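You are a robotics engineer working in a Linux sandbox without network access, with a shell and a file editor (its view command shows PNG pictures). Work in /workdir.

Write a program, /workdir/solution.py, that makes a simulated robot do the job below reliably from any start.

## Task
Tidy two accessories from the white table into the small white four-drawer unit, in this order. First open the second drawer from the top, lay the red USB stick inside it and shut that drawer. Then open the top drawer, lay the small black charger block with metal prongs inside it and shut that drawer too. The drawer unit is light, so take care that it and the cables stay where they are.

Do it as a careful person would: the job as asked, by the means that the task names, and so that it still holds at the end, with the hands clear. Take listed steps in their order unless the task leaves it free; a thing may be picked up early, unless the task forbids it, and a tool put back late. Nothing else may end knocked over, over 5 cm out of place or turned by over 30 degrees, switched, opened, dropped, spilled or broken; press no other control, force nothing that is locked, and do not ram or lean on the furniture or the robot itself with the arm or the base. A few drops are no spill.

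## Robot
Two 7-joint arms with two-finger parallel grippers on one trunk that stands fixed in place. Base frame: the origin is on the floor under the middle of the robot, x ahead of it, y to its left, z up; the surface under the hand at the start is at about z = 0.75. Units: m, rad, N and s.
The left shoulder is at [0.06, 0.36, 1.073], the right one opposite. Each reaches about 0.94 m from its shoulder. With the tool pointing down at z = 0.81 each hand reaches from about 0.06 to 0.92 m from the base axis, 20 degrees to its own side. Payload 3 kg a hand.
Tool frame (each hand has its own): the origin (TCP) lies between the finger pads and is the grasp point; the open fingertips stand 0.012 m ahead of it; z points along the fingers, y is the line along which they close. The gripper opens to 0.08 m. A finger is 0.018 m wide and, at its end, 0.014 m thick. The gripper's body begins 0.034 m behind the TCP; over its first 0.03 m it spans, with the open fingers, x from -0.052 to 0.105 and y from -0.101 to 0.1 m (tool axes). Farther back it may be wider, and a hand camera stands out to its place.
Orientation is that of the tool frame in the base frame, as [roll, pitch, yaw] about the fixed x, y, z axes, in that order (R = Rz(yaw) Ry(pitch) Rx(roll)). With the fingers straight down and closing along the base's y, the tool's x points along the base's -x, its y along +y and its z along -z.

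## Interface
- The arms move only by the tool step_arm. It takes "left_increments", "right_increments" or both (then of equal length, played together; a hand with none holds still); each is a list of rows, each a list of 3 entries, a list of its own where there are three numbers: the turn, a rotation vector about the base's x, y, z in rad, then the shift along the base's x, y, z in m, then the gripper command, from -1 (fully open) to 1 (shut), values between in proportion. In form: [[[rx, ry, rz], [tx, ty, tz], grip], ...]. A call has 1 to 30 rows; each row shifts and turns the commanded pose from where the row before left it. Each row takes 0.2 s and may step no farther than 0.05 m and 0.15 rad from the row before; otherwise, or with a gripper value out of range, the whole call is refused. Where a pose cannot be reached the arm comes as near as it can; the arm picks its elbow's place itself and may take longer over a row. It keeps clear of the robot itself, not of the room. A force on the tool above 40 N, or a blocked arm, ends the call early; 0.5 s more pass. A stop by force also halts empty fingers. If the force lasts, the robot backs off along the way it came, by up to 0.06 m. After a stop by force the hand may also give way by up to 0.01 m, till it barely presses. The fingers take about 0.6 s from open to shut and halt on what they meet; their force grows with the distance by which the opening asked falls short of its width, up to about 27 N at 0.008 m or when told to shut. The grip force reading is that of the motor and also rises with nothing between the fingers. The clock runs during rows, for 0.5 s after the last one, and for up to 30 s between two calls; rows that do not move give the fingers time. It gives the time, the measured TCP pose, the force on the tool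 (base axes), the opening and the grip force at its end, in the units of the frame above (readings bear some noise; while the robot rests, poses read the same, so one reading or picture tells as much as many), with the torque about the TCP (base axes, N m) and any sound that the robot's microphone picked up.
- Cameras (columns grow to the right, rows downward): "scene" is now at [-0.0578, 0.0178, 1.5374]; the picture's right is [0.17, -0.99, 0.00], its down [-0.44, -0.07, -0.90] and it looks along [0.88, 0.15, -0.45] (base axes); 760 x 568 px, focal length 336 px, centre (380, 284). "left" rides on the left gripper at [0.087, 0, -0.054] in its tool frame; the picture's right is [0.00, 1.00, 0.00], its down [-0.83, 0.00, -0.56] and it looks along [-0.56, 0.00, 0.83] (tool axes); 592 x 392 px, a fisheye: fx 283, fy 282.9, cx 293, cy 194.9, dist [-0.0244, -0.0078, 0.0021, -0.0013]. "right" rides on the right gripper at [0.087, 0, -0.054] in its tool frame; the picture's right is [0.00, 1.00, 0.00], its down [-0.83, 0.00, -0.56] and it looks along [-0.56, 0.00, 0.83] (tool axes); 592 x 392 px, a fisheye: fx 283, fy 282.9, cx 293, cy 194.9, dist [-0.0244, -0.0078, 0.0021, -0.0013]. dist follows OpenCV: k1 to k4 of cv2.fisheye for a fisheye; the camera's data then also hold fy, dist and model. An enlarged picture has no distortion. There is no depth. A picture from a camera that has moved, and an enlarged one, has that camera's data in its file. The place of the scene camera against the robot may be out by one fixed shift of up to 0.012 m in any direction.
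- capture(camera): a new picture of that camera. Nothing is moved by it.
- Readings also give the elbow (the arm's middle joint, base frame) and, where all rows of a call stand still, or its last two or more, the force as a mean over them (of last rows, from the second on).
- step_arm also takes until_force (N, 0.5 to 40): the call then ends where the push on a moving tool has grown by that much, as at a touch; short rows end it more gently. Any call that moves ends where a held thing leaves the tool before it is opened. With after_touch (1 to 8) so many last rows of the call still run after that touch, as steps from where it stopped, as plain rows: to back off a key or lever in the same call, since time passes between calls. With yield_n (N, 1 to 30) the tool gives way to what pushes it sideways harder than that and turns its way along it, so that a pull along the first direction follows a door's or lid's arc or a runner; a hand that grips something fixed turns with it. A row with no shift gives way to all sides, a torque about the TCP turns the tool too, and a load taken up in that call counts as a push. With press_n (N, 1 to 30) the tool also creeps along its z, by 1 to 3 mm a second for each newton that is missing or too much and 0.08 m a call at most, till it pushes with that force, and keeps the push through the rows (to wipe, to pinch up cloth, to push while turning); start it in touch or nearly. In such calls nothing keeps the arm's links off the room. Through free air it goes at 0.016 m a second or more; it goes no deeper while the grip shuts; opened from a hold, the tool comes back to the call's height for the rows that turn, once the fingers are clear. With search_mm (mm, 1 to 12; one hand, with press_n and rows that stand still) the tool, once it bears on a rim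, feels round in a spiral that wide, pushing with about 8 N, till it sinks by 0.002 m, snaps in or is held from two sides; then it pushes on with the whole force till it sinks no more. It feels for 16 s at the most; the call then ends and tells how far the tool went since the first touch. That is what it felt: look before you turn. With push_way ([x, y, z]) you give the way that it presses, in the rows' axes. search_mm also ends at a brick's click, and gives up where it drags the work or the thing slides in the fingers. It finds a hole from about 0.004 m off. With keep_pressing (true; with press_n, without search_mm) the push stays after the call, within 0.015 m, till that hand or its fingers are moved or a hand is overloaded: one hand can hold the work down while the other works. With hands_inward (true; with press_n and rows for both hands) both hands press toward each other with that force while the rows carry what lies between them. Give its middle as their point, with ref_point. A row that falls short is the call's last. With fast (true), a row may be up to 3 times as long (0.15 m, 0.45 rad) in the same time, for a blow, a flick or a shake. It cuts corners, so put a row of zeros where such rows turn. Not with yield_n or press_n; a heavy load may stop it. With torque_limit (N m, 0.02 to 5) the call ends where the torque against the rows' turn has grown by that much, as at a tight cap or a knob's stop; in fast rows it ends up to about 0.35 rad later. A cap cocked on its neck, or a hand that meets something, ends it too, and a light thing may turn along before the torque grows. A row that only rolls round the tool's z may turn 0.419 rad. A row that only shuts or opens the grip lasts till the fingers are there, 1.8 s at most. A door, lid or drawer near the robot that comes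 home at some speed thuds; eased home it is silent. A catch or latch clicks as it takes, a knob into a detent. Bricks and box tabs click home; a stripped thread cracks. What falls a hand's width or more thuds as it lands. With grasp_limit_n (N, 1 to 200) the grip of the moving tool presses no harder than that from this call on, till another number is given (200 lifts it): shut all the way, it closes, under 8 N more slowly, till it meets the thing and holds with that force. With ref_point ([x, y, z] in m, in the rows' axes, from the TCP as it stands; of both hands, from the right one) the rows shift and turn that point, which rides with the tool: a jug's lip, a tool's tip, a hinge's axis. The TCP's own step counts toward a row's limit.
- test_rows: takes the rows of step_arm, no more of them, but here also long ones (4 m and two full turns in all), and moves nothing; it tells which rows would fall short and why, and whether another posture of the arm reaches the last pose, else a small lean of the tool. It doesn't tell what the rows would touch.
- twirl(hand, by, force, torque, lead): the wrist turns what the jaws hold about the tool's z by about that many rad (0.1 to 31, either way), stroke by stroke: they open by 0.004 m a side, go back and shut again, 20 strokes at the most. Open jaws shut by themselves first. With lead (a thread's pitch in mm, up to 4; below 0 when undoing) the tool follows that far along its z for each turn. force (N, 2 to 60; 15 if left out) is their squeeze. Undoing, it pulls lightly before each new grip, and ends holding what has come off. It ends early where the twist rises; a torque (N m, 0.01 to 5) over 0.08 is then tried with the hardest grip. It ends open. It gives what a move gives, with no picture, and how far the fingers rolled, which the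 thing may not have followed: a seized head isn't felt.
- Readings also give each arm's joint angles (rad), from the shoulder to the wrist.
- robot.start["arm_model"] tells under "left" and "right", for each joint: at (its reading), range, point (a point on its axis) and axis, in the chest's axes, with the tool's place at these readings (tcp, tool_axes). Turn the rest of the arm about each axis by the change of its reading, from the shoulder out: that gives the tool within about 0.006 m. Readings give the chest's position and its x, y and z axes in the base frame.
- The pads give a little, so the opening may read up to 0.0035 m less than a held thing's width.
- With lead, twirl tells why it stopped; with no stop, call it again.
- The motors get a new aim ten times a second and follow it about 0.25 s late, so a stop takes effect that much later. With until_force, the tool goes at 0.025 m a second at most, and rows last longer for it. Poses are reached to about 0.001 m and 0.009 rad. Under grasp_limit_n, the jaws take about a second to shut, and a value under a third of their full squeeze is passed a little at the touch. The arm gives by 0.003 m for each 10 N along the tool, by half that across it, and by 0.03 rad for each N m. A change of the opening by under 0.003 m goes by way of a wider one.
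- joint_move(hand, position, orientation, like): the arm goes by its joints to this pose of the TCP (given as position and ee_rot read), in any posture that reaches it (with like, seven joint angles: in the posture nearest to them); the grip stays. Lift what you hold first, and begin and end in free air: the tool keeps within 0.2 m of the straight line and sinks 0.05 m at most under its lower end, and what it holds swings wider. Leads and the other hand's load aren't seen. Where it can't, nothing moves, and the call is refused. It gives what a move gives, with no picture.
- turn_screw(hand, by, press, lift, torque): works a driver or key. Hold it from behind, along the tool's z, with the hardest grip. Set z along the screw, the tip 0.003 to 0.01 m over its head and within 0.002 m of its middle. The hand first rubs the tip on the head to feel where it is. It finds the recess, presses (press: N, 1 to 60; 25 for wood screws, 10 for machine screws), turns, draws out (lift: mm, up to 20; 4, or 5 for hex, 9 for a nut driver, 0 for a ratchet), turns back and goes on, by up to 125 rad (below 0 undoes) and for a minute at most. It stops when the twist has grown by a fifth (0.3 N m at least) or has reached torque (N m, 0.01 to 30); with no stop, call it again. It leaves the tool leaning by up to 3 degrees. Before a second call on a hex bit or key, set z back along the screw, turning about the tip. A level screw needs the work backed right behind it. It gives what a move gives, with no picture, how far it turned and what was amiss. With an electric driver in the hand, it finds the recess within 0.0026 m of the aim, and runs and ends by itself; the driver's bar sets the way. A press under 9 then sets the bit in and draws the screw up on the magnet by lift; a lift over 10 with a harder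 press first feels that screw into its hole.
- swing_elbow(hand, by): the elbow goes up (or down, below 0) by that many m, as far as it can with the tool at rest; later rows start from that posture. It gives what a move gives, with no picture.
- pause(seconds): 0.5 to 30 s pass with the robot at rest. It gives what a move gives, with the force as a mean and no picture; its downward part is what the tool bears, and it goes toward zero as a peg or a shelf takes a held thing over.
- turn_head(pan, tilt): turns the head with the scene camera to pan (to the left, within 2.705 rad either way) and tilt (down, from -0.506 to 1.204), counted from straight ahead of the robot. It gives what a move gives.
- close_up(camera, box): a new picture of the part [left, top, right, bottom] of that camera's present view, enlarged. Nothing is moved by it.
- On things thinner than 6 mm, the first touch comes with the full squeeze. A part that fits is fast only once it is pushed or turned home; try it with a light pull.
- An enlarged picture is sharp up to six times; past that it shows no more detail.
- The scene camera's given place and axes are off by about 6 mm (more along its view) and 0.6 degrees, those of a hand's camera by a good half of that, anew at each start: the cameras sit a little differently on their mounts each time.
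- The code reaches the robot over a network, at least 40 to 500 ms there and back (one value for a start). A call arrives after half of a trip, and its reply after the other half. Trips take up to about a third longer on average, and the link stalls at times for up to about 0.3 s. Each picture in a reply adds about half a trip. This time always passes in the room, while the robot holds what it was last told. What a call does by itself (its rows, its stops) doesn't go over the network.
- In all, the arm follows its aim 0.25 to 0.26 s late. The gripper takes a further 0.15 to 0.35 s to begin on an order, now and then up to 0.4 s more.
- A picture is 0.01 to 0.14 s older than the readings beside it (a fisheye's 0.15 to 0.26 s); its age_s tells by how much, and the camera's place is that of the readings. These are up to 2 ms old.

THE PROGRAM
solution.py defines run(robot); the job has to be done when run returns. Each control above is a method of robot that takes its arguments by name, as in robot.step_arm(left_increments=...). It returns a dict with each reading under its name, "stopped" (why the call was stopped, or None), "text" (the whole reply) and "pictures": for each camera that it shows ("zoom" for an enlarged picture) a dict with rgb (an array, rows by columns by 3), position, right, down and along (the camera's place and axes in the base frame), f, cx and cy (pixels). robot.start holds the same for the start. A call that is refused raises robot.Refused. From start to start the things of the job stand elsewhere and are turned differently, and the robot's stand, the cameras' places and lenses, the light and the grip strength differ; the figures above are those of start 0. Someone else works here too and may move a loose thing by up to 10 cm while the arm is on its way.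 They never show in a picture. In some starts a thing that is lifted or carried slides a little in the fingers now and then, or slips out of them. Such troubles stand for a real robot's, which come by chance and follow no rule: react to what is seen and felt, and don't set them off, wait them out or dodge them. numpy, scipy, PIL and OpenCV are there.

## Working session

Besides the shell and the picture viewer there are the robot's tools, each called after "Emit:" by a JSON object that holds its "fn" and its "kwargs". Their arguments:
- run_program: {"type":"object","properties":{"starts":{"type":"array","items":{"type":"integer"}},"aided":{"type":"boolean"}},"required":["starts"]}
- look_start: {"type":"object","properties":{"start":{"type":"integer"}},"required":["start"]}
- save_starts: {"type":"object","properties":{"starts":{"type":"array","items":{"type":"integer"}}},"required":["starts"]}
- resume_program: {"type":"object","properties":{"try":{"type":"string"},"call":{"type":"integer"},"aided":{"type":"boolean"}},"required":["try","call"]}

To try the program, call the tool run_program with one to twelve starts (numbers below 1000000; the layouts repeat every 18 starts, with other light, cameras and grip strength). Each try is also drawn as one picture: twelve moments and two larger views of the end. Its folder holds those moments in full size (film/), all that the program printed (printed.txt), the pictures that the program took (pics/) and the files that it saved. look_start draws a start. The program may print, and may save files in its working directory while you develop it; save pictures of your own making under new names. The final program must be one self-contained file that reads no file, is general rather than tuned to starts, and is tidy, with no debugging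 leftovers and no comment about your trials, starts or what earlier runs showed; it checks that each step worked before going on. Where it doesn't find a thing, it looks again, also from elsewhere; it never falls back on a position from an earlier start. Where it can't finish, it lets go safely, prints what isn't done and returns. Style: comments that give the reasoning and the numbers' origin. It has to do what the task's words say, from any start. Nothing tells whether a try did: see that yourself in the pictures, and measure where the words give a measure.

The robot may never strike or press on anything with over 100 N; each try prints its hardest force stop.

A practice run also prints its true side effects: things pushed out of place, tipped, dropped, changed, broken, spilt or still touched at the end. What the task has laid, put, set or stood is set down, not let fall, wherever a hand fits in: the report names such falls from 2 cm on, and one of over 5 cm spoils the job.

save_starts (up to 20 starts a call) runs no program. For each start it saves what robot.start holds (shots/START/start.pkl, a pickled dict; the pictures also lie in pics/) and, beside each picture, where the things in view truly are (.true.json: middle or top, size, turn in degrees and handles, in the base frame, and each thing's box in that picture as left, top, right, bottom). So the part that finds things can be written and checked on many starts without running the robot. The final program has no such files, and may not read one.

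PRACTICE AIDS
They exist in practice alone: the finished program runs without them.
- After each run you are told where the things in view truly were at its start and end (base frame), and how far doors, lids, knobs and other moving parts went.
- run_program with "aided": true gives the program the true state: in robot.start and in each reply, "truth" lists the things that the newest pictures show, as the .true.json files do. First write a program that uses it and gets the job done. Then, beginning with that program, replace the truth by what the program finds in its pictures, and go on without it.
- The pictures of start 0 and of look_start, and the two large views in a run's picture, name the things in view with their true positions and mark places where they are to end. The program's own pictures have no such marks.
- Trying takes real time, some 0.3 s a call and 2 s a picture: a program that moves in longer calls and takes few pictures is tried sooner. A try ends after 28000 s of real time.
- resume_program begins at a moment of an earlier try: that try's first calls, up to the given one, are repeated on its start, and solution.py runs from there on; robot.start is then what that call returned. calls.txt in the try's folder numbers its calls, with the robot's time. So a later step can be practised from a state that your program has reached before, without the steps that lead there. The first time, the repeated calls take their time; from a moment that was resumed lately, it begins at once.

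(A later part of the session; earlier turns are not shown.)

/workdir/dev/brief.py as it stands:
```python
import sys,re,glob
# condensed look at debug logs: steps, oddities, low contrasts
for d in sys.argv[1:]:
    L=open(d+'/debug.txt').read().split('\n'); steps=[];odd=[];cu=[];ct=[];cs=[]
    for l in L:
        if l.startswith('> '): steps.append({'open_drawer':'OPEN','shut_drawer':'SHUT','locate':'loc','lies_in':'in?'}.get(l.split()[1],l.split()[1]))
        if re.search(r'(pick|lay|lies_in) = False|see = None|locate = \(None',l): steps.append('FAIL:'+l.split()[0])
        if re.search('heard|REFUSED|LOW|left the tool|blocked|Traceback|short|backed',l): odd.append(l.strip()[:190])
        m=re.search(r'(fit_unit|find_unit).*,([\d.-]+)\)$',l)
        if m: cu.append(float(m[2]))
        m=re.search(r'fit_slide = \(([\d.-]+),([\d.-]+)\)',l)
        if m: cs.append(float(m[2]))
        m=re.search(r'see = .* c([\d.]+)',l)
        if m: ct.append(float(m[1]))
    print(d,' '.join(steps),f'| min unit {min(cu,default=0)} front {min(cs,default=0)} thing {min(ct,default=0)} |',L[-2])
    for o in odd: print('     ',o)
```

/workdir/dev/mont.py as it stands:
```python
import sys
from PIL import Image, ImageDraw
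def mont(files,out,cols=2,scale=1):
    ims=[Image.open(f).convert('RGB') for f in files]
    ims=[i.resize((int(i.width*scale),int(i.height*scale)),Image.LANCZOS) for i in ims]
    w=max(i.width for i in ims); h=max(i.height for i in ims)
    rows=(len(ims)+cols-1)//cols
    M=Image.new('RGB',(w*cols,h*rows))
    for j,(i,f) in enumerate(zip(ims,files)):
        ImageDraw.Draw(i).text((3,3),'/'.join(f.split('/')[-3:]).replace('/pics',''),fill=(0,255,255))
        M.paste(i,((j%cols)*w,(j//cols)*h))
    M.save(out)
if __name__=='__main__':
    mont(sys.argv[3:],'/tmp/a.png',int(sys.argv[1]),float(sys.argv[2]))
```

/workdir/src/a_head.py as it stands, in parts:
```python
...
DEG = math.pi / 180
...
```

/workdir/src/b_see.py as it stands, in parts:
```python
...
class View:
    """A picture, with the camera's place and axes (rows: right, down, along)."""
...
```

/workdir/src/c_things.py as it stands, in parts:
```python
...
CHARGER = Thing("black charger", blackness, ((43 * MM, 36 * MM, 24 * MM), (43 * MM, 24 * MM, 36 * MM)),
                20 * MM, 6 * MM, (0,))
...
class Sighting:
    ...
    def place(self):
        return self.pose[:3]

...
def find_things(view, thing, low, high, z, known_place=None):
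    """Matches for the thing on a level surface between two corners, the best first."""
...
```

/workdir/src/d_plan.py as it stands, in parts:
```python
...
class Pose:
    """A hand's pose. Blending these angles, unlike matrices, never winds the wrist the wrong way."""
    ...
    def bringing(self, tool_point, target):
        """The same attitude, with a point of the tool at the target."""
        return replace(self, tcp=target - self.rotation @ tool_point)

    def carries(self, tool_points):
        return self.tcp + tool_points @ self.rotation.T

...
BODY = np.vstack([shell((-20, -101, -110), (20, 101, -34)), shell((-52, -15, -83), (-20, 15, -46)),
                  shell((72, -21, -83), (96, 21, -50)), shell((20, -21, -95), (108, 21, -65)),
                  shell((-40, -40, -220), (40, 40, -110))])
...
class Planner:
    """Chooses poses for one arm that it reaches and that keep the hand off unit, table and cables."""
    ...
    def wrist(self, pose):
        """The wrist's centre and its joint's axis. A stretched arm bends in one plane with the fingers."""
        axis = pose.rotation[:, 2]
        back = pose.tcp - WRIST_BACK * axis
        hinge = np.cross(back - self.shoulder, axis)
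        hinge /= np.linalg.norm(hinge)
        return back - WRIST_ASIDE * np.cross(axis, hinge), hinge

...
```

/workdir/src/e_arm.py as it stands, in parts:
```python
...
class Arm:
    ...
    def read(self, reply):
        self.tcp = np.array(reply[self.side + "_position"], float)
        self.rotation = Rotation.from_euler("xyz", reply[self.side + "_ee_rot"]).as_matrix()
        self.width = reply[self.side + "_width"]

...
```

Emit:
{"fn": "run_program", "kwargs": {"starts": [20,21,23,25,26,28,31,33,34,35], "aided": true}}

```text
start 20: the program ran to its end; ended at 108 s after 40 calls; force stops 0; side effects: none; picture: runs/014_start20/film.png
truly, at the start (base frame, m): second mini drawer middle [0.932, 0.043, 0.874], slid to 0.0 (shut 0.0, open 0.15); usb stick middle [0.954, -0.257, 0.754], turned 72.0 degrees; top mini drawer middle [0.932, 0.043, 0.927], slid to 0.0 (shut 0.0, open 0.15); plug charger middle [0.75, 0.17, 0.762], turned -90.0 degrees; thick white cable usb-a plug middle [0.669, -0.281, 0.754], turned -88.0 degrees; beige cable middle [0.644, -0.284, 0.753]; thick white cable middle [0.704, -0.266, 0.754]; beige cable usb-c plug middle [0.627, -0.197, 0.753], turned -104.0 degrees; ivory cable usb-a plug middle [0.689, -0.202, 0.754], turned -106.0 degrees; thick white cable usb-c plug middle [0.647, -0.17, 0.753], turned -42.0 degrees; beige cable usb-a plug middle [0.553, -0.212, 0.754], turned 132.0 degrees; ivory cable middle [0.601, -0.103, 0.752]; grey cable middle [0.539, -0.071, 0.753]; thin white cable usb-c plug middle [0.527, 0.108, 0.753], turned 4.0 degrees
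truly, at the end (base frame, m): second mini drawer middle [0.932, 0.043, 0.874], slid to 0.0 (shut 0.0, open 0.15); usb stick middle [0.974, -0.182, 0.754], turned 71.0 degrees; top mini drawer middle [0.932, 0.043, 0.927], slid to 0.0 (shut 0.0, open 0.15); plug charger middle [0.75, 0.17, 0.762], turned -90.0 degrees; beige cable usb-a plug middle [0.553, -0.212, 0.754], turned 132.0 degrees
truly, parts that move: second mini drawer slides from 0 (shut) to 150 (open) mm: 0 at the start, 0 to 0 on the way, 0 at the end; top mini drawer slides from 0 (shut) to 150 (open) mm: 0 at the start, 0 to 0 on the way, 0 at the end; third mini drawer slides from 0 (shut) to 150 (open) mm: 0 at the start, 0 to 0 on the way, 0 at the end; bottom mini drawer slides from 0 (shut) to 150 (open) mm: 0 at the start, 0 to 0 on the way, 0 at the end
Trying to lay the USB stick in the second drawer: the red USB stick lies where no finger gets at it.
Trying to lay the USB stick in the second drawer: the red USB stick lies where no finger gets at it.
Trying to lay the USB stick in the second drawer: the red USB stick lies where no finger gets at it.
Not done: lay the USB stick in the second drawer; shut the second drawer; lay the charger in the top drawer; shut the top drawer; see that the second drawer has stayed shut.

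start 21: the program ran to its end; ended at 317 s after 130 calls; force stops 0; side effects: none; picture: runs/014_start21/film.png
truly, at the start (base frame, m): second mini drawer middle [0.982, -0.006, 0.874], slid to 0.0 (shut 0.0, open 0.15); usb stick middle [0.898, -0.354, 0.754], turned 55.0 degrees; top mini drawer middle [0.982, -0.006, 0.927], slid to 0.0 (shut 0.0, open 0.15); plug charger middle [0.8, 0.12, 0.762], turned -90.0 degrees; beige cable usb-a plug middle [0.603, -0.262, 0.754], turned 132.0 degrees; beige cable middle [0.694, -0.334, 0.753]; beige cable usb-c plug middle [0.677, -0.247, 0.753], turned -104.0 degrees; thick white cable usb-a plug middle [0.719, -0.331, 0.754], turned -88.0 degrees; thick white cable usb-c plug middle [0.697, -0.22, 0.753], turned -42.0 degrees; thick white cable middle [0.754, -0.316, 0.754]; ivory cable usb-a plug middle [0.739, -0.252, 0.754], turned -106.0 degrees; ivory cable middle [0.652, -0.152, 0.752]; grey cable middle [0.589, -0.121, 0.753]
truly, at the end (base frame, m): second mini drawer middle [0.981, -0.006, 0.874], slid to 0.0 (shut 0.0, open 0.15); top mini drawer middle [0.981, -0.006, 0.927], slid to -0.0 (shut 0.0, open 0.15); plug charger middle [0.961, -0.007, 0.929], turned -30.0 degrees; drawer top [0.977, -0.006, 0.917], turned -91.0 degrees; beige cable usb-a plug middle [0.603, -0.262, 0.754], turned 132.0 degrees
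truly, parts that move: second mini drawer slides from 0 (shut) to 150 (open) mm: 0 at the start, 0 to 137.6 on the way, 0 at the end; top mini drawer slides from 0 (shut) to 150 (open) mm: 0 at the start, 0 to 138.4 on the way, -0 at the end; third mini drawer slides from 0 (shut) to 150 (open) mm: 0 at the start, 0 to 0 on the way, 0 at the end; bottom mini drawer slides from 0 (shut) to 150 (open) mm: 0 at the start, 0 to 0.1 on the way, 0.1 at the end
The USB stick is in the second drawer, the charger in the top one, and both are shut.

start 23: the program ran to its end; ended at 301 s after 132 calls; force stops 0; side effects: none; picture: runs/014_start23/film.png
truly, at the start (base frame, m): second mini drawer middle [0.932, 0.043, 0.874], slid to 0.0 (shut 0.0, open 0.15); usb stick middle [0.906, -0.356, 0.754], turned 7.0 degrees; top mini drawer middle [0.932, 0.043, 0.927], slid to 0.0 (shut 0.0, open 0.15); plug charger middle [0.75, 0.17, 0.762], turned -90.0 degrees; thin white cable usb-c plug middle [0.527, 0.108, 0.753], turned 4.0 degrees; grey cable usb-a plug middle [0.566, 0.071, 0.754], turned -89.0 degrees; thin white cable middle [0.56, 0.057, 0.752]; ivory cable usb-c plug middle [0.631, 0.049, 0.753], turned 27.0 degrees; thin white cable usb-a plug middle [0.711, 0.075, 0.754], turned 177.0 degrees; beige cable usb-a plug middle [0.553, -0.212, 0.754], turned 132.0 degrees; beige cable usb-c plug middle [0.627, -0.197, 0.753], turned -104.0 degrees; ivory cable middle [0.601, -0.103, 0.752]; thick white cable usb-c plug middle [0.647, -0.17, 0.753], turned -42.0 degrees; grey cable usb-c plug middle [0.677, -0.021, 0.753], turned 131.0 degrees; grey cable middle [0.539, -0.071, 0.753]; beige cable middle [0.644, -0.284, 0.753]
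truly, at the end (base frame, m): second mini drawer middle [0.929, 0.043, 0.874], slid to 0.0 (shut 0.0, open 0.15); usb stick middle [0.905, 0.035, 0.869], turned 21.0 degrees; top mini drawer middle [0.928, 0.043, 0.927], slid to 0.0009 (shut 0.0, open 0.15); plug charger middle [0.922, 0.034, 0.929], turned -15.0 degrees; beige cable usb-a plug middle [0.553, -0.212, 0.754], turned 132.0 degrees
truly, parts that move: second mini drawer slides from 0 (shut) to 150 (open) mm: 0 at the start, 0 to 138.9 on the way, 0 at the end; top mini drawer slides from 0 (shut) to 150 (open) mm: 0 at the start, 0 to 138.7 on the way, 0.9 at the end; third mini drawer slides from 0 (shut) to 150 (open) mm: 0 at the start, 0 to 0.3 on the way, 0.3 at the end; bottom mini drawer slides from 0 (shut) to 150 (open) mm: 0 at the start, 0 to 0.6 on the way, 0.4 at the end; station power switch turns from -12 (shut) to 12 (open) degrees: -12 at the start, -12 to -12 on the way, -12 at the end
The USB stick is in the second drawer, the charger in the top one, and both are shut.

start 25: the program ran to its end; ended at 355 s after 148 calls; force stops 0; side effects: none; picture: runs/014_start25/film.png
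truly, at the start (base frame, m): second mini drawer middle [0.982, -0.007, 0.874], slid to 0.0 (shut 0.0, open 0.15); usb stick middle [0.927, -0.243, 0.754], turned 20.0 degrees; drawer top [0.978, -0.007, 0.865], turned -90.0 degrees; top mini drawer middle [0.982, -0.007, 0.927], slid to 0.0 (shut 0.0, open 0.15); plug charger middle [0.8, 0.12, 0.762], turned -90.0 degrees; drawer top [0.978, -0.007, 0.917], turned -90.0 degrees; grey cable middle [0.589, -0.121, 0.753]; beige cable usb-a plug middle [0.603, -0.262, 0.754], turned 132.0 degrees; ivory cable middle [0.651, -0.153, 0.752]; beige cable usb-c plug middle [0.677, -0.247, 0.753], turned -104.0 degrees; thick white cable usb-c plug middle [0.697, -0.22, 0.753], turned -42.0 degrees; thin white cable middle [0.61, 0.007, 0.752]; thin white cable usb-c plug middle [0.577, 0.058, 0.753], turned 4.0 degrees; beige cable middle [0.694, -0.334, 0.753]; grey cable usb-a plug middle [0.616, 0.021, 0.754], turned -89.0 degrees; ivory cable usb-a plug middle [0.739, -0.252, 0.754], turned -106.0 degrees
truly, at the end (base frame, m): second mini drawer middle [0.984, -0.006, 0.874], slid to 0.0 (shut 0.0, open 0.15); top mini drawer middle [0.984, -0.006, 0.927], slid to -0.0 (shut 0.0, open 0.15); plug charger middle [0.973, -0.015, 0.929], turned -37.0 degrees; drawer top [0.979, -0.006, 0.917], turned -90.0 degrees; beige cable usb-a plug middle [0.603, -0.262, 0.754], turned 132.0 degrees
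truly, parts that move: second mini drawer slides from 0 (shut) to 150 (open) mm: 0 at the start, 0 to 138.8 on the way, 0 at the end; top mini drawer slides from 0 (shut) to 150 (open) mm: 0 at the start, 0 to 137.4 on the way, -0 at the end; third mini drawer slides from 0 (shut) to 150 (open) mm: 0 at the start, 0 to 0 on the way, 0 at the end; bottom mini drawer slides from 0 (shut) to 150 (open) mm: 0 at the start, 0 to 0.1 on the way, 0.1 at the end
The USB stick is in the second drawer, the charger in the top one, and both are shut.

start 26: the program ran to its end; ended at 370 s after 145 calls; force stops 0; side effects: none; picture: runs/014_start26/film.png
truly, at the start (base frame, m): second mini drawer middle [0.982, -0.056, 0.874], slid to 0.0 (shut 0.0, open 0.15); usb stick middle [0.96, -0.259, 0.754], turned 84.0 degrees; top mini drawer middle [0.982, -0.056, 0.927], slid to 0.0 (shut 0.0, open 0.15); plug charger middle [0.8, 0.07, 0.762], turned -90.0 degrees; thin white cable usb-c plug middle [0.577, 0.008, 0.753], turned 4.0 degrees; grey cable usb-a plug middle [0.616, -0.029, 0.754], turned -88.0 degrees; thin white cable middle [0.61, -0.043, 0.752]; beige cable usb-a plug middle [0.603, -0.312, 0.754], turned 132.0 degrees; grey cable middle [0.589, -0.171, 0.753]; ivory cable middle [0.652, -0.202, 0.752]; beige cable usb-c plug middle [0.677, -0.297, 0.753], turned -104.0 degrees; ivory cable usb-c plug middle [0.681, -0.051, 0.753], turned 27.0 degrees; thick white cable usb-c plug middle [0.697, -0.27, 0.753], turned -42.0 degrees; beige cable middle [0.694, -0.384, 0.753]; ivory cable usb-a plug middle [0.739, -0.302, 0.754], turned -106.0 degrees; thick white cable usb-a plug middle [0.719, -0.381, 0.754], turned -88.0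 degrees
truly, at the end (base frame, m): second mini drawer middle [0.981, -0.057, 0.874], slid to 0.0 (shut 0.0, open 0.15); usb stick middle [0.955, -0.065, 0.869], turned 22.0 degrees; top mini drawer middle [0.981, -0.057, 0.927], slid to -0.0 (shut 0.0, open 0.15); plug charger middle [0.978, -0.064, 0.929], turned -19.0 degrees; drawer top [0.977, -0.057, 0.917], turned -91.0 degrees; beige cable usb-a plug middle [0.603, -0.312, 0.754], turned 132.0 degrees
truly, parts that move: second mini drawer slides from 0 (shut) to 150 (open) mm: 0 at the start, 0 to 137.8 on the way, 0 at the end; top mini drawer slides from 0 (shut) to 150 (open) mm: 0 at the start, 0 to 137.5 on the way, -0 at the end; third mini drawer slides from 0 (shut) to 150 (open) mm: 0 at the start, 0 to 0 on the way, 0 at the end; bottom mini drawer slides from 0 (shut) to 150 (open) mm: 0 at the start, 0 to 0.1 on the way, 0 at the end
The USB stick is in the second drawer, the charger in the top one, and both are shut.

start 28: the program ran to its end; ended at 409 s after 171 calls; force stops 0; side effects: none; picture: runs/014_start28/film.png
truly, at the start (base frame, m): second mini drawer middle [0.932, 0.044, 0.874], slid to 0.0 (shut 0.0, open 0.15); usb stick middle [0.939, -0.235, 0.754], turned 51.0 degrees; top mini drawer middle [0.932, 0.044, 0.927], slid to 0.0 (shut 0.0, open 0.15); plug charger middle [0.75, 0.17, 0.762], turned -90.0 degrees; beige cable usb-a plug middle [0.553, -0.212, 0.754], turned 132.0 degrees; beige cable usb-c plug middle [0.627, -0.197, 0.753], turned -104.0 degrees; grey cable middle [0.539, -0.071, 0.753]; ivory cable middle [0.602, -0.102, 0.752]; thick white cable usb-c plug middle [0.647, -0.17, 0.753], turned -42.0 degrees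; beige cable middle [0.644, -0.284, 0.753]; thick white cable usb-a plug middle [0.669, -0.281, 0.754], turned -88.0 degrees; ivory cable usb-a plug middle [0.689, -0.202, 0.754], turned -106.0 degrees
truly, at the end (base frame, m): second mini drawer middle [0.932, 0.043, 0.874], slid to 0.0 (shut 0.0, open 0.15); usb stick middle [0.906, 0.035, 0.869], turned 30.0 degrees; top mini drawer middle [0.932, 0.043, 0.927], slid to 0.0004 (shut 0.0, open 0.15); plug charger middle [0.917, 0.035, 0.929], turned -25.0 degrees; beige cable usb-a plug middle [0.553, -0.212, 0.754], turned 132.0 degrees; beige cable middle [0.644, -0.284, 0.753]
truly, parts that move: second mini drawer slides from 0 (shut) to 150 (open) mm: 0 at the start, 0 to 141.3 on the way, 0 at the end; top mini drawer slides from 0 (shut) to 150 (open) mm: 0 at the start, 0 to 139.8 on the way, 0.4 at the end; third mini drawer slides from 0 (shut) to 150 (open) mm: 0 at the start, 0 to 0 on the way, 0 at the end; bottom mini drawer slides from 0 (shut) to 150 (open) mm: 0 at the start, 0 to 0.1 on the way, 0 at the end
The USB stick is in the second drawer, the charger in the top one, and both are shut.

start 31: the program ran to its end; ended at 311 s after 130 calls; force stops 0; side effects: none; picture: runs/014_start31/film.png
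truly, at the start (base frame, m): second mini drawer middle [0.982, -0.057, 0.874], slid to 0.0 (shut 0.0, open 0.15); usb stick middle [0.904, -0.479, 0.754], turned -147.0 degrees; top mini drawer middle [0.982, -0.057, 0.927], slid to 0.0 (shut 0.0, open 0.15); plug charger middle [0.8, 0.07, 0.762], turned -90.0 degrees; beige cable usb-a plug middle [0.603, -0.312, 0.754], turned 132.0 degrees; beige cable usb-c plug middle [0.677, -0.297, 0.753], turned -104.0 degrees; thick white cable usb-c plug middle [0.697, -0.27, 0.753], turned -42.0 degrees; beige cable middle [0.694, -0.384, 0.753]; ivory cable middle [0.651, -0.203, 0.752]; ivory cable usb-a plug middle [0.739, -0.302, 0.754], turned -106.0 degrees; thick white cable usb-a plug middle [0.719, -0.381, 0.754], turned -88.0 degrees; grey cable middle [0.589, -0.171, 0.753]; thick white cable middle [0.753, -0.366, 0.754]; thin white cable usb-c plug middle [0.577, 0.008, 0.753], turned 4.0 degrees; grey cable usb-c plug middle [0.727, -0.121, 0.753], turned 131.0 degrees; grey cable usb-a plug middle [0.616, -0.029, 0.754], turned -89.0 degrees
truly, at the end (base frame, m): second mini drawer middle [0.979, -0.057, 0.874], slid to 0.0 (shut 0.0, open 0.15); usb stick middle [1.013, -0.059, 0.869], turned -166.0 degrees; top mini drawer middle [0.979, -0.057, 0.927], slid to -0.0 (shut 0.0, open 0.15); plug charger middle [0.964, -0.056, 0.929], turned -10.0 degrees; drawer top [0.975, -0.057, 0.917], turned -90.0 degrees; beige cable usb-a plug middle [0.603, -0.312, 0.754], turned 132.0 degrees
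truly, parts that move: second mini drawer slides from 0 (shut) to 150 (open) mm: 0 at the start, 0 to 139.7 on the way, 0 at the end; top mini drawer slides from 0 (shut) to 150 (open) mm: 0 at the start, 0 to 138.4 on the way, -0 at the end; third mini drawer slides from 0 (shut) to 150 (open) mm: 0 at the start, 0 to 0.1 on the way, 0.1 at the end; bottom mini drawer slides from 0 (shut) to 150 (open) mm: 0 at the start, 0 to 0.1 on the way, 0.1 at the end; station power switch turns from -12 (shut) to 12 (open) degrees: -12 at the start, -12 to -12 on the way, -12 at the end
The USB stick is in the second drawer, the charger in the top one, and both are shut.

start 33: the program ran to its end; ended at 123 s after 40 calls; force stops 0; side effects: none; picture: runs/014_start33/film.png
truly, at the start (base frame, m): second mini drawer middle [0.982, 0.093, 0.874], slid to 0.0 (shut 0.0, open 0.15); usb stick middle [0.949, -0.29, 0.754], turned -111.0 degrees; top mini drawer middle [0.982, 0.093, 0.927], slid to 0.0 (shut 0.0, open 0.15); plug charger middle [0.8, 0.22, 0.762], turned -90.0 degrees; beige cable usb-a plug middle [0.603, -0.162, 0.754], turned 132.0 degrees; beige cable middle [0.694, -0.234, 0.753]; beige cable usb-c plug middle [0.677, -0.147, 0.753], turned -104.0 degrees; thick white cable usb-a plug middle [0.719, -0.231, 0.754], turned -88.0 degrees; thick white cable usb-c plug middle [0.697, -0.12, 0.753], turned -42.0 degrees; thick white cable middle [0.754, -0.216, 0.754]; ivory cable usb-a plug middle [0.739, -0.152, 0.754], turned -106.0 degrees; ivory cable middle [0.651, -0.053, 0.752]; thin white cable usb-c plug middle [0.577, 0.158, 0.753], turned 4.0 degrees; grey cable middle [0.589, -0.021, 0.753]; grey cable usb-a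 plug middle [0.616, 0.121, 0.754], turned -89.0 degrees; thin white cable middle [0.61, 0.107, 0.752]
truly, at the end (base frame, m): second mini drawer middle [0.982, 0.093, 0.874], slid to 0.0 (shut 0.0, open 0.15); usb stick middle [1.0, -0.298, 0.754], turned -117.0 degrees; top mini drawer middle [0.982, 0.093, 0.927], slid to 0.0 (shut 0.0, open 0.15); plug charger middle [0.8, 0.22, 0.762], turned -90.0 degrees; thin white cable usb-c plug middle [0.577, 0.158, 0.753], turned 4.0 degrees
truly, parts that move: second mini drawer slides from 0 (shut) to 150 (open) mm: 0 at the start, 0 to 0 on the way, 0 at the end; top mini drawer slides from 0 (shut) to 150 (open) mm: 0 at the start, 0 to 0 on the way, 0 at the end; third mini drawer slides from 0 (shut) to 150 (open) mm: 0 at the start, 0 to 0 on the way, 0 at the end; bottom mini drawer slides from 0 (shut) to 150 (open) mm: 0 at the start, 0 to 0 on the way, 0 at the end; station power switch turns from -12 (shut) to 12 (open) degrees: -12 at the start, -12 to -12 on the way, -12 at the end
Trying to lay the USB stick in the second drawer: the red USB stick lies where no finger gets at it.
Trying to lay the USB stick in the second drawer: the red USB stick lies where no finger gets at it.
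Trying to lay the USB stick in the second drawer: the red USB stick lies where no finger gets at it.
Not done: lay the USB stick in the second drawer; shut the second drawer; lay the charger in the top drawer; shut the top drawer; see that the second drawer has stayed shut.

start 34: the program ran to its end; ended at 452 s after 209 calls; force stops 0; side effects: none; picture: runs/014_start34/film.png
truly, at the start (base frame, m): second mini drawer middle [0.932, 0.143, 0.874], slid to 0.0 (shut 0.0, open 0.15); usb stick middle [0.942, -0.303, 0.754], turned 93.0 degrees; top mini drawer middle [0.932, 0.143, 0.927], slid to 0.0 (shut 0.0, open 0.15); plug charger middle [0.75, 0.27, 0.762], turned -90.0 degrees; thin white cable usb-c plug middle [0.527, 0.208, 0.753], turned 4.0 degrees; grey cable usb-a plug middle [0.566, 0.171, 0.754], turned -89.0 degrees; thin white cable middle [0.56, 0.157, 0.752]; ivory cable usb-c plug middle [0.631, 0.149, 0.753], turned 27.0 degrees; thin white cable usb-a plug middle [0.711, 0.175, 0.754], turned 177.0 degrees; beige cable middle [0.644, -0.184, 0.753]; beige cable usb-a plug middle [0.553, -0.112, 0.754], turned 132.0 degrees; thick white cable usb-a plug middle [0.669, -0.181, 0.754], turned -88.0 degrees; beige cable usb-c plug middle [0.627, -0.097, 0.753], turned -104.0 degrees; thick white cable middle [0.704, -0.166, 0.754]; ivory cable usb-a plug middle [0.689, -0.102, 0.754], turned -106.0 degrees; thick white cable usb-c plug middle [0.647, -0.07, 0.753], turned -42.0 degrees
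truly, at the end (base frame, m): second mini drawer middle [0.931, 0.144, 0.874], slid to 0.0 (shut 0.0, open 0.15); usb stick middle [0.897, 0.132, 0.869], turned 16.0 degrees; top mini drawer middle [0.793, 0.146, 0.927], slid to 0.1381 (shut 0.0, open 0.15); plug charger middle [0.762, 0.142, 0.929], turned -17.0 degrees; drawer top [0.789, 0.147, 0.917], turned -91.0 degrees; thin white cable usb-c plug middle [0.527, 0.208, 0.753], turned 4.0 degrees; grey cable usb-a plug middle [0.566, 0.171, 0.754], turned -89.0 degrees; thin white cable middle [0.56, 0.157, 0.752]
truly, parts that move: second mini drawer slides from 0 (shut) to 150 (open) mm: 0 at the start, 0 to 140.5 on the way, 0 at the end; top mini drawer slides from 0 (shut) to 150 (open) mm: 0 at the start, 0 to 138.2 on the way, 138.1 at the end; third mini drawer slides from 0 (shut) to 150 (open) mm: 0 at the start, 0 to 0 on the way, 0 at the end; bottom mini drawer slides from 0 (shut) to 150 (open) mm: 0 at the start, 0 to 0.1 on the way, 0.1 at the end; station power switch turns from -12 (shut) to 12 (open) degrees: -12 at the start, -12 to -12 on the way, -12 at the end
Trying to shut the top drawer: it found no way there; nothing moved.
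Trying to shut the top drawer: it found no way there; nothing moved.
Trying to shut the top drawer: it found no way there; nothing moved.
Not done: shut the top drawer; see that the second drawer has stayed shut.

start 35: the program ran to its end; ended at 379 s after 144 calls; force stops 1, the hardest at 40 N; side effects: none; picture: runs/014_start35/film.png
truly, at the start (base frame, m): second mini drawer middle [0.982, -0.007, 0.874], slid to 0.0 (shut 0.0, open 0.15); usb stick middle [0.896, -0.182, 0.754], turned -111.0 degrees; top mini drawer middle [0.982, -0.007, 0.927], slid to 0.0 (shut 0.0, open 0.15); plug charger middle [0.8, 0.12, 0.762], turned -90.0 degrees; thin white cable usb-c plug middle [0.577, 0.058, 0.753], turned 4.0 degrees; beige cable usb-a plug middle [0.603, -0.262, 0.754], turned 132.0 degrees; grey cable usb-a plug middle [0.616, 0.021, 0.754], turned -89.0 degrees; grey cable middle [0.589, -0.121, 0.753]; thin white cable middle [0.61, 0.007, 0.752]
truly, at the end (base frame, m): second mini drawer middle [0.981, -0.007, 0.874], slid to 0.0 (shut 0.0, open 0.15); usb stick middle [0.939, -0.023, 0.869], turned -155.0 degrees; top mini drawer middle [0.981, -0.007, 0.927], slid to -0.0 (shut 0.0, open 0.15); plug charger middle [0.967, -0.02, 0.929], turned -32.0 degrees; drawer top [0.977, -0.007, 0.917], turned -90.0 degrees; beige cable usb-a plug middle [0.603, -0.262, 0.754], turned 132.0 degrees
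truly, parts that move: second mini drawer slides from 0 (shut) to 150 (open) mm: 0 at the start, 0 to 139 on the way, 0 at the end; top mini drawer slides from 0 (shut) to 150 (open) mm: 0 at the start, 0 to 138.9 on the way, -0 at the end; third mini drawer slides from 0 (shut) to 150 (open) mm: 0 at the start, 0 to 0 on the way, 0 at the end; bottom mini drawer slides from 0 (shut) to 150 (open) mm: 0 at the start, 0 to 0 on the way, 0 at the end
The USB stick is in the second drawer, the charger in the top one, and both are shut.
```

```bash
cd /workdir; python3 dev/brief.py runs/014_* | cut -c1-260; for s in 20 33; do sed -n 8,18p runs/014_start$s/debug.txt | cut -c1-150; done
```

```text
runs/014_start20 loc slide loc loc loc | min unit 0.902 front 0 thing 0.52 | calls 40 low 0.811 real 137
runs/014_start21 loc OPEN loc pick lay in? SHUT loc OPEN loc pick lay in? SHUT SHUT | min unit 0.676 front 0.985 thing 0.42 | calls 130 low 0.872 real 416
      [62] r [861.3  -5.9 892. ] w0.0 F[-1.9, 0.1, 0.2] [] t150.7  heard: thud
runs/014_start23 loc OPEN loc pick lay in? SHUT loc OPEN loc pick lay in? SHUT SHUT | min unit 0.335 front 1.503 thing 0.34 | calls 132 low 0.889 real 415
runs/014_start25 loc slide loc OPEN loc pick lay in? SHUT loc OPEN loc pick FAIL:pick loc pick lay in? SHUT SHUT | min unit 0.644 front 1.042 thing 0.4 | calls 148 low 0.857 real 474
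runs/014_start26 loc slide loc OPEN loc pick lay in? SHUT loc OPEN loc pick lay in? SHUT SHUT | min unit 0.564 front 1.293 thing 0.52 | calls 145 low 0.792 real 488
runs/014_start28 loc slide loc OPEN loc pick lay FAIL:lay in? FAIL:lies_in loc pick lay in? SHUT loc OPEN loc pick FAIL:pick loc pick lay in? SHUT SHUT | min unit 0.757 front 0.975 thing 0.49 | calls 171 low 0.85 real 506
      [39] l [818.3  44.3 890.9] w9.3 F[-0.1, -0.1, 2.0] ['grasp_limit_n'] t102.3  stopped in row 3 (left hand): the held thing left the tool; the commanded pose is now the measured o
      [59] r [ 813.2 -122.8  938.9] w0.0 F[0.4, 2.0, 0.2] [] t147.8  heard: thud|stopped in row 7 (right hand): the held thing left the tool; the commanded pose is now the measured
      [133] l [750.2 181.6 798.3] w11.6 F[-0.7, 0.2, 0.5] [] t317.8  stopped in row 6 (left hand): the held thing left the tool; the commanded pose is now the measured o
runs/014_start31 loc OPEN loc pick lay in? SHUT loc OPEN loc pick lay in? SHUT SHUT | min unit 0.798 front 1.26 thing 0.39 | calls 130 low 0.857 real 434
      [122] r [858.8 -56.7 943.6] w0.0 F[0.3, 0.0, 0.7] [] t296.3  heard: thud
runs/014_start33 loc slide loc loc loc | min unit 0.736 front 0 thing 0.48 | calls 40 low 0.811 real 151
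runs/014_start34 loc slide loc OPEN loc pick lay in? SHUT loc OPEN loc FAIL:see FAIL:see pick lay in? FAIL:lies_in loc FAIL:see FAIL:see FAIL:see FAIL:see FAIL:see FAIL:see FAIL:see FAIL:see FAIL:see FAIL:see FAIL:see FAIL:see FAIL:see FAIL:see FAIL:see FAIL:s
      [199] REFUSED joint_move it found no way there; nothing moved
      [203] REFUSED joint_move it found no way there; nothing moved
      [207] REFUSED joint_move it found no way there; nothing moved
runs/014_start35 loc slide loc OPEN loc pick lay in? SHUT loc OPEN loc pick lay in? SHUT SHUT | min unit 0.735 front 1.244 thing 0.39 | calls 144 low 0.855 real 469
      [76] r [861.8  -7.6 894. ] w0.3 F[0.5, -0.1, -0.7] [] t207.2  heard: thud
> locate (stick)
   find_things ()
   find_things (S[ 942.5 -266.9] 74deg w18 c0.66,S[ 942.5 -266.9] 74deg w18 c0.66)
   find_things (S[ 953.  -263.2] 72deg w18 c0.59,S[ 953.  -263.4] 72deg w18 c0.58)
   see = S[ 953.  -263.2] 72deg w18 c0.59
   locate = (right,S[ 953.  -263.2] 72deg w18 c0.59)
> slide (right,S[ 953.  -263.2] 72deg w18 c0.59,P[ 945 -309  778][ -14   50 -187],P[ 839 -291  777][ -14   55 -187])
   see = S[ 951.5 -263. ] 72deg w18 c0.52
      TRUE usb [0.974, -0.182, 0.754] 71.0 0
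   [22] r [ 941.7 -309.4  773.6] w80.2 F[0.5, 0.4, -0.4] ['until_force'] t57.9  
> locate (stick)
> locate (stick)
   find_things ()
   find_things (S[ 977.6 -289.4] 70deg w18 c0.63,S[ 977.6 -289.4] 69deg w18 c0.63)
   see = S[ 952.8 -283.5] 66deg w18 c0.73
   locate = (right,S[ 952.8 -283.5] 66deg w18 c0.73)
> slide (right,S[ 952.8 -283.5] 66deg w18 c0.73,P[ 944 -329  778][ -15   50 -187],P[ 880 -306  777][ -15   55 -187])
   see = S[ 950.5 -284.1] 68deg w18 c0.48
      TRUE usb [1.0, -0.298, 0.754] -117.0 0
   [22] r [ 941.5 -330.   773.1] w79.6 F[0.8, -0.4, -0.6] ['until_force'] t67.0  
> locate (stick)
   find_things (S[1003.9 -292.7] 61deg w18 c0.59,S[1003.9 -292.7] 61deg w18 c0.59)
```

```bash
cd /workdir; grep -n -i "force\|stop" runs/014_start35/debug.txt | grep -v "changed by as much" | cut -c1-250 | head; grep -n "40" runs/014_start35/calls.txt | head -5; echo; grep -n -A14 "^> open_drawer (0)" runs/014_start34/debug.txt | cut -c1-160;  grep -n -A12 "^> lies_in (left,charger" runs/014_start34/debug.txt | cut -c1-160; grep -n -B1 -A1 "U\[.*,0.3" runs/014_start23/debug.txt; sed -n '/open_drawer (1)/,/locate/p' runs/014_start28/debug.txt | cut -c1-140
```

```text
39:   [52] r [ 883.7 -277.8  764.2] w44.0 F[-0.2, 0.7, 0.8] ['until_force'] t144.7  stopped in row 13 (right hand): the force on the tool passed its limit at 40 N (the readings are fro
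56:   [60] r [813.9 -17.4 889.6] w17.2 F[-0.6, 0.0, 0.1] ['until_force'] t167.2  
58:   [61] r [812.4 -17.2 883.9] w17.2 F[0.8, -0.2, 0.3] ['until_force'] t168.9  
98:   [112] l [801.1 129.7 767.5] w55.6 F[-0.1, 0.4, -1.3] ['until_force'] t298.2  
114:   [119] l [820.  -14.1 950. ] w36.5 F[-0.1, 0.0, -0.9] ['until_force'] t320.2  
116:   [120] l [819.9 -14.2 942.4] w36.5 F[0.7, 0.1, -0.5] ['until_force'] t322.1  
40:40 116.7 s step_arm
140:140 368.1 s step_arm

78:> open_drawer (0)
79-   fit_unit (U[829.3 144.1 749.9] -0.9 {},1.113)
80-   fit_slide = (0.001,2.016)
81-   [100] l [817.  144.9 943.7] w9.4 F[-0.4, 0.0, 2.8] ['grasp_limit_n'] t240.1  
82-      TRUE top 0.1382
83-   [101] l [677.6 149.  943.6] w9.4 F[0.5, 0.7, 3.9] [] t244.0  
84-   [102] l [677.6 149.1 942.7] w28.3 F[0.0, 0.5, 0.4] ['grasp_limit_n'] t246.2  
85-   fit_unit (U[829.6 145.1 748.9] -2.9 {0: 140.0},0.671)
86-   fit_slide = (0.151,1.018)
87-> locate (charger)
88-   [106] l [ 615.8  248.4 1042.4] w79.7 F[0.0, 0.2, 0.2] [] t253.1  left hand out of reach, approached as far as the arm can: row 6 (row 6: joint 5, 7 at its
89-   see = None
90-   see = None
91-   see = S[751.9 277. ] 109deg w36 c0.67
92-   locate = (left,S[751.9 277. ] 109deg w36 c0.67)
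116:> lies_in (left,charger,0)
117-   find_things ()
118-   find_things (S[679.6  84.4] 168deg w36 c0.33)
119-   lies_in = False
120-> locate (charger)
121-   see = None
122-   see = None
123-   see = None
124-   find_things ()
125-   find_things ()
126-   find_things (S[1019.6 -632. ] 60deg w36 c0.27)
127-   find_things ()
128-   see = None
6-      TRUE mini [0.951, 0.043, 0.864] -90.0 0
7:   find_unit = (U[891.5  92.2 748.2] -6.1 {},0.335)
8-   find_unit = (U[829.1  45.5 749.6] -0.4 {},1.012)
> open_drawer (1)
   fit_unit (U[829.3  44.3 750.1] 0.1 {},1.330)
   fit_slide = (-0.001,1.388)
   [39] l [818.3  44.3 890.9] w9.3 F[-0.1, -0.1, 2.0] ['grasp_limit_n'] t102.3  stopped in row 3 (left hand): the held thing left the tool; 
      TRUE second 0.1413
   [40] l [676.3  44.9 891. ] w9.3 F[0.4, -0.9, 2.1] [] t106.4  
   [41] l [677.1  45.4 889.8] w28.3 F[0.3, -0.2, 0.6] ['grasp_limit_n'] t108.6  
   fit_unit (U[828.3  44.1 750.1] 0.2 {1: 140.0},1.201)
   fit_slide = (0.140,1.201)
> locate (stick)
```

```bash
cd /workdir; sed -n 39p runs/014_start35/debug.txt | cut -c1-60; cat > /tmp/r.py <<'EOF'
exec(''.join(open(f'/workdir/src/{n}.py').read() for n in('a_head','b_see','c_things','d_plan')))
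pl=Planner(-1)
def best(clear,wclear,onesided,reach=0.718,tipz=0.759):
    out=[]
    for side in (-1,1):
      tip=np.array([-0.009,0.048*side,0.0105]); other=tip*[1,-1,1]
      for sw,p,sp in itertools.product(range(-60,61,5),np.arange(15,61,2.5),range(150,211,3)):
        po=Pose(np.zeros(3),sw*DEG,p*DEG,sp*DEG).bringing(tip,np.array([0.97,-0.36,tipz]))
        if po.carries(other)[2]<0.752 or po.carries(BODY)[:,2].min()<0.75+clear: continue
        c,h=pl.wrist(po)
        if onesided: low=min(c[2]-0.085*h[2]-0.045, c[2]+0.02*h[2]-0.05)
        else: low=c[2]-0.085*abs(h[2])-0.045
        if low<0.75+wclear: continue
        d=c-pl.shoulder; r=0.91+math.sqrt(reach**2-d[1]**2-d[2]**2)-d[0]
        out.append((round(r,4),side,sw,p,sp,round(low-.75,3),round(h[2],2)))
    return max(out)
for a in ((0.014,0.014,False),(0.005,0.014,False),(0.005,0.014,True),(0.003,0.014,True),(0.014,0.014,True)): print(a,best(*a))
EOF
python3 /tmp/r.py
```

```text
   [52] r [ 883.7 -277.8  764.2] w44.0 F[-0.2, 0.7, 0.8] ['u
(0.014, 0.014, False) (np.float64(0.9136), 1, 35, np.float64(42.5), 180, np.float64(0.031), np.float64(0.63))
(0.005, 0.014, False) (np.float64(0.9167), 1, 40, np.float64(37.5), 177, np.float64(0.015), np.float64(0.75))
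(0.005, 0.014, True) (np.float64(0.9185), -1, -35, np.float64(35.0), 180, np.float64(0.05), np.float64(-0.77))
(0.003, 0.014, True) (np.float64(0.9196), -1, -35, np.float64(32.5), 180, np.float64(0.046), np.float64(-0.81))
(0.014, 0.014, True) (np.float64(0.9136), 1, 35, np.float64(42.5), 180, np.float64(0.031), np.float64(0.63))
```

```bash
cd /workdir; P=runs/014_start34/pics; ls $P/*.png | xargs -n1 basename | tr '\n' ' ' | cut -c1-900; grep -n "FAIL\|pick = False" -B6 runs/014_start25/debug.txt | cut -c1-150
```

```text
000_left.png 000_right.png 000_scene.png 005_scene.png 006_zoom.png 009_left.png 014_scene.png 015_zoom.png 016_zoom.png 019_right.png 027_right.png 042_right.png 050_left.png 062_left.png 068_right.png 071_right.png 090_right.png 098_left.png 108_left.png 114_scene.png 115_zoom.png 117_left.png 123_left.png 134_left.png 138_left.png 141_left.png 143_left.png 145_left.png 163_left.png 165_left.png 167_left.png 169_left.png 171_left.png 176_scene.png 177_zoom.png 178_zoom.png 180_scene.png 181_zoom.png 183_scene.png 184_zoom.png 186_right.png 188_right.png 190_right.png 192_right.png 195_right.png 197_right.png 199_right.png 203_left.png 206_left.png 208_left.png 210_left.png 214_right.png 217_right.png 219_right.png 221_right.png 223_right.png 225_right.png 230_left.png 232_left.png 234_left.png 
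88-   fit_slide = (0.141,1.447)
89-> locate (charger)
90-   see = S[800.  131.8] 96deg w36 c0.42
91-   locate = (left,S[800.  131.8] 96deg w36 c0.42)
92-> pick (left,S[800.  131.8] 96deg w36 c0.42,P[800 132 768][-84  85   0],0.056)
93-   see = S[799.6 130.1] 83deg w36 c0.56
94:   pick = False
```

```bash
cd /workdir; P=runs/014_start34/pics; python3 dev/mont.py 3 0.75 $P/134_left.png $P/138_left.png $P/141_left.png $P/143_left.png $P/163_left.png $P/165_left.png; sed -n '92,115p' runs/014_start34/debug.txt | cut -c1-200; sed -n '94,98p' runs/014_start25/debug.txt | cut -c1-200
```

```text
   locate = (left,S[751.9 277. ] 109deg w36 c0.67)
> pick (left,S[751.9 277. ] 109deg w36 c0.67,P[752 277 768][-71  75   0],0.056)
   see = S[750. 280.] 100deg w36 c0.59
   [118] l [750.3 277.9 766.5] w55.6 F[0.2, 0.2, -0.4] ['until_force'] t285.3  
      TRUE plug [0.751, 0.273, 0.762] -82.0 0
   [119] l [750.2 277.9 766.6] w39.0 F[0.0, 0.0, 0.0] ['grasp_limit_n'] t288.0  
      TRUE plug [0.751, 0.273, 0.791] -81.0 0
   [120] l [750.1 277.8 795.8] w39.0 F[-0.2, 0.6, -0.2] [] t289.8  
   pick = True
> lay (left,S[751.9 277. ] 109deg w36 c0.67,0)
   lay = P[758 144 935][-7 75  0]
      TRUE plug [0.65, 0.285, 0.988] -81.0 0
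   [121] l [648.7 290.  993. ] w39.0 F[-0.2, -0.4, 0.0] [] t293.5  
      TRUE plug [0.67, 0.171, 0.999] -17.0 0
   [122] l [ 665.   172.8 1003.9] w39.0 F[0.2, 0.8, 0.6] [] t296.6  
      TRUE plug [0.761, 0.144, 1.0] -17.0 0
   [123] l [ 756.6  145.1 1004.9] w39.0 F[-0.2, 0.1, -0.8] [] t298.5  
      TRUE plug [0.763, 0.142, 0.982] -17.0 0
   [124] l [757.8 143.8 986.1] w38.9 F[0.3, -0.8, -0.1] [] t299.9  
      TRUE plug [0.764, 0.142, 0.936] -16.0 0
   [125] l [758.8 143.3 940.1] w38.9 F[-0.9, -0.1, -0.5] ['until_force'] t306.5  
      TRUE plug [0.762, 0.142, 0.929] -17.0 0
   [126] l [757.5 142.9 933.6] w38.9 F[0.1, -1.0, 1.2] ['until_force'] t308.2  stopped in row 5 (left hand): the force on the tool changed by as much as was asked; the commanded p
   lay = True
   pick = False
> locate (charger)
   see = S[799.6 131.9] 96deg w36 c0.40
   locate = (left,S[799.6 131.9] 96deg w36 c0.40)
> pick (left,S[799.6 131.9] 96deg w36 c0.40,P[800 132 768][-84  85   0],0.056)
```

View /tmp/a.png

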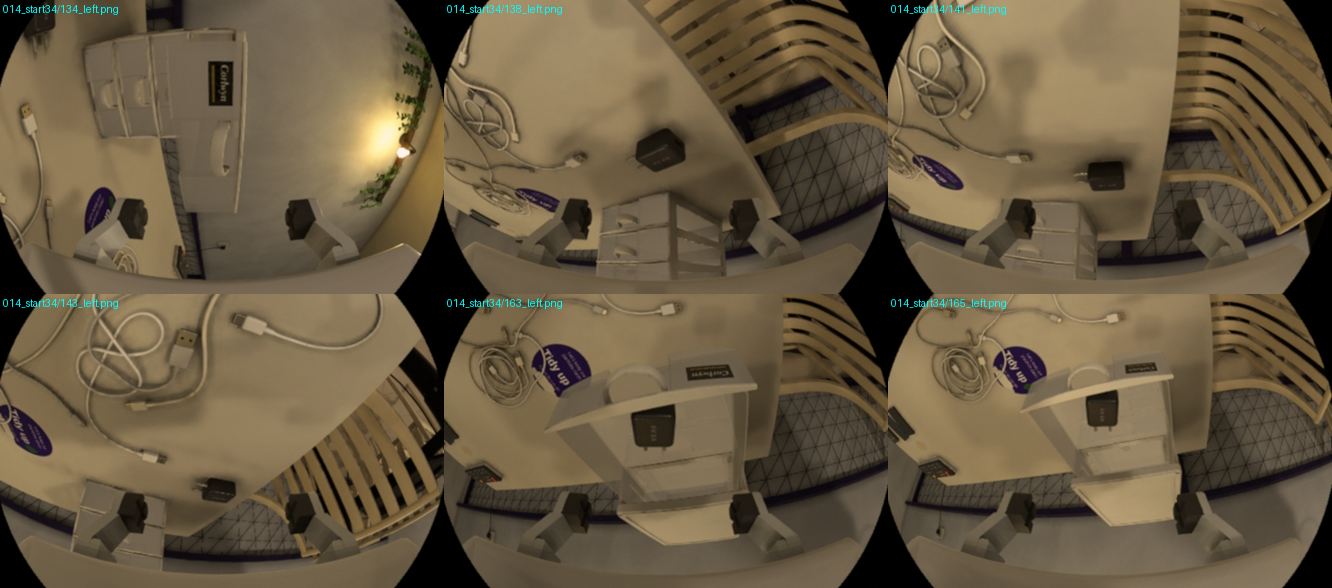

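```bash
cd /workdir; cat > dev/pic.py <<'EOF'
import json
from PIL import Image
exec(''.join(open(f'/workdir/src/{n}.py').read() for n in('a_head','b_see','c_things','d_plan')))
np.set_printoptions(precision=3,suppress=True,linewidth=200)
def load(f):
    j=json.load(open(f[:-4]+'.json')); j['rgb']=np.array(Image.open(f).convert('RGB')); v=View(j)
    if 'dist' in j:   # hand camera: rebuild the tool pose from the nominal mount
        A=np.array([[0,1,0],[-0.829,0,-0.559],[-0.559,0,0.829]]); R=v.axes.T@A; v.tool=(v.place-R@np.array([0.087,0,-0.054]),R)
    return v
EOF
cat > /tmp/d.py <<'EOF'
exec(open('/workdir/dev/pic.py').read())
_f=fit_thing
def fit_thing(view,image,thing,place):
    r=_f(view,image,thing,place); print('   ',place[:2],None if r is None else (r.pose,r.shape,round(r.contrast,2))); return r
for n,c,z in (('138',(.75,.28),.75),('141',(.75,.28),.75),('163',(.76,.144),.917),('165',(.76,.144),.917)):
    v=load(f'/workdir/runs/014_start34/pics/{n}_left.png'); c=np.array(c); s=.2 if z<.8 else .1
    print(n); find_things(v,CHARGER,c-s,c+s,z)
EOF
python3 /tmp/d.py; sed -n '102,108p' runs/014_start34/calls.txt; grep -n "\[106\]" runs/014_start34/debug.txt
```

```text
138
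    [0.756 0.368] None
    [0.738 0.288] None
    [0.756 0.408] None
    [0.84  0.364] None
    [0.858 0.23 ] None
    [0.948 0.232] None
    [0.948 0.156] None
    [0.698 0.206] None
    [0.948 0.366] None
    [0.818 0.164] None
141
    [0.728 0.278] (array([0.746, 0.276, 0.75 , 1.344]), (0.043000000000000003, 0.036000000000000004, 0.024), 0.42)
    [0.684 0.356] None
    [0.794 0.362] None
    [0.948 0.23 ] None
    [0.886 0.23 ] None
    [0.582 0.366] None
    [0.678 0.478] None
    [0.6   0.158] None
    [0.662 0.108] None
    [0.69  0.198] None
163
    [0.756 0.142] None
    [0.858 0.242] None
    [0.678 0.1  ] None
    [0.77  0.232] None
    [0.712 0.192] None
    [0.858 0.07 ] None
    [0.66  0.044] None
    [0.758 0.068] None
165
    [0.752 0.142] None
    [0.688 0.084] (array([0.68 , 0.086, 0.917, 2.766]), (0.043000000000000003, 0.036000000000000004, 0.024), 0.44)
    [0.798 0.232] None
    [0.71 0.19] None
    [0.836 0.076] None
    [0.782 0.068] None
102 246.2 s step_arm
103 247.3 s step_arm
104 248.7 s step_arm
105 248.7 s capture
106 253.1 s step_arm
107 257.6 s joint_move
108 260.8 s step_arm
88:   [106] l [ 615.8  248.4 1042.4] w79.7 F[0.0, 0.2, 0.2] [] t253.1  left hand out of reach, approached as far as the arm can: row 6 (row 6: joint 5, 7 at its end (1 is 
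```

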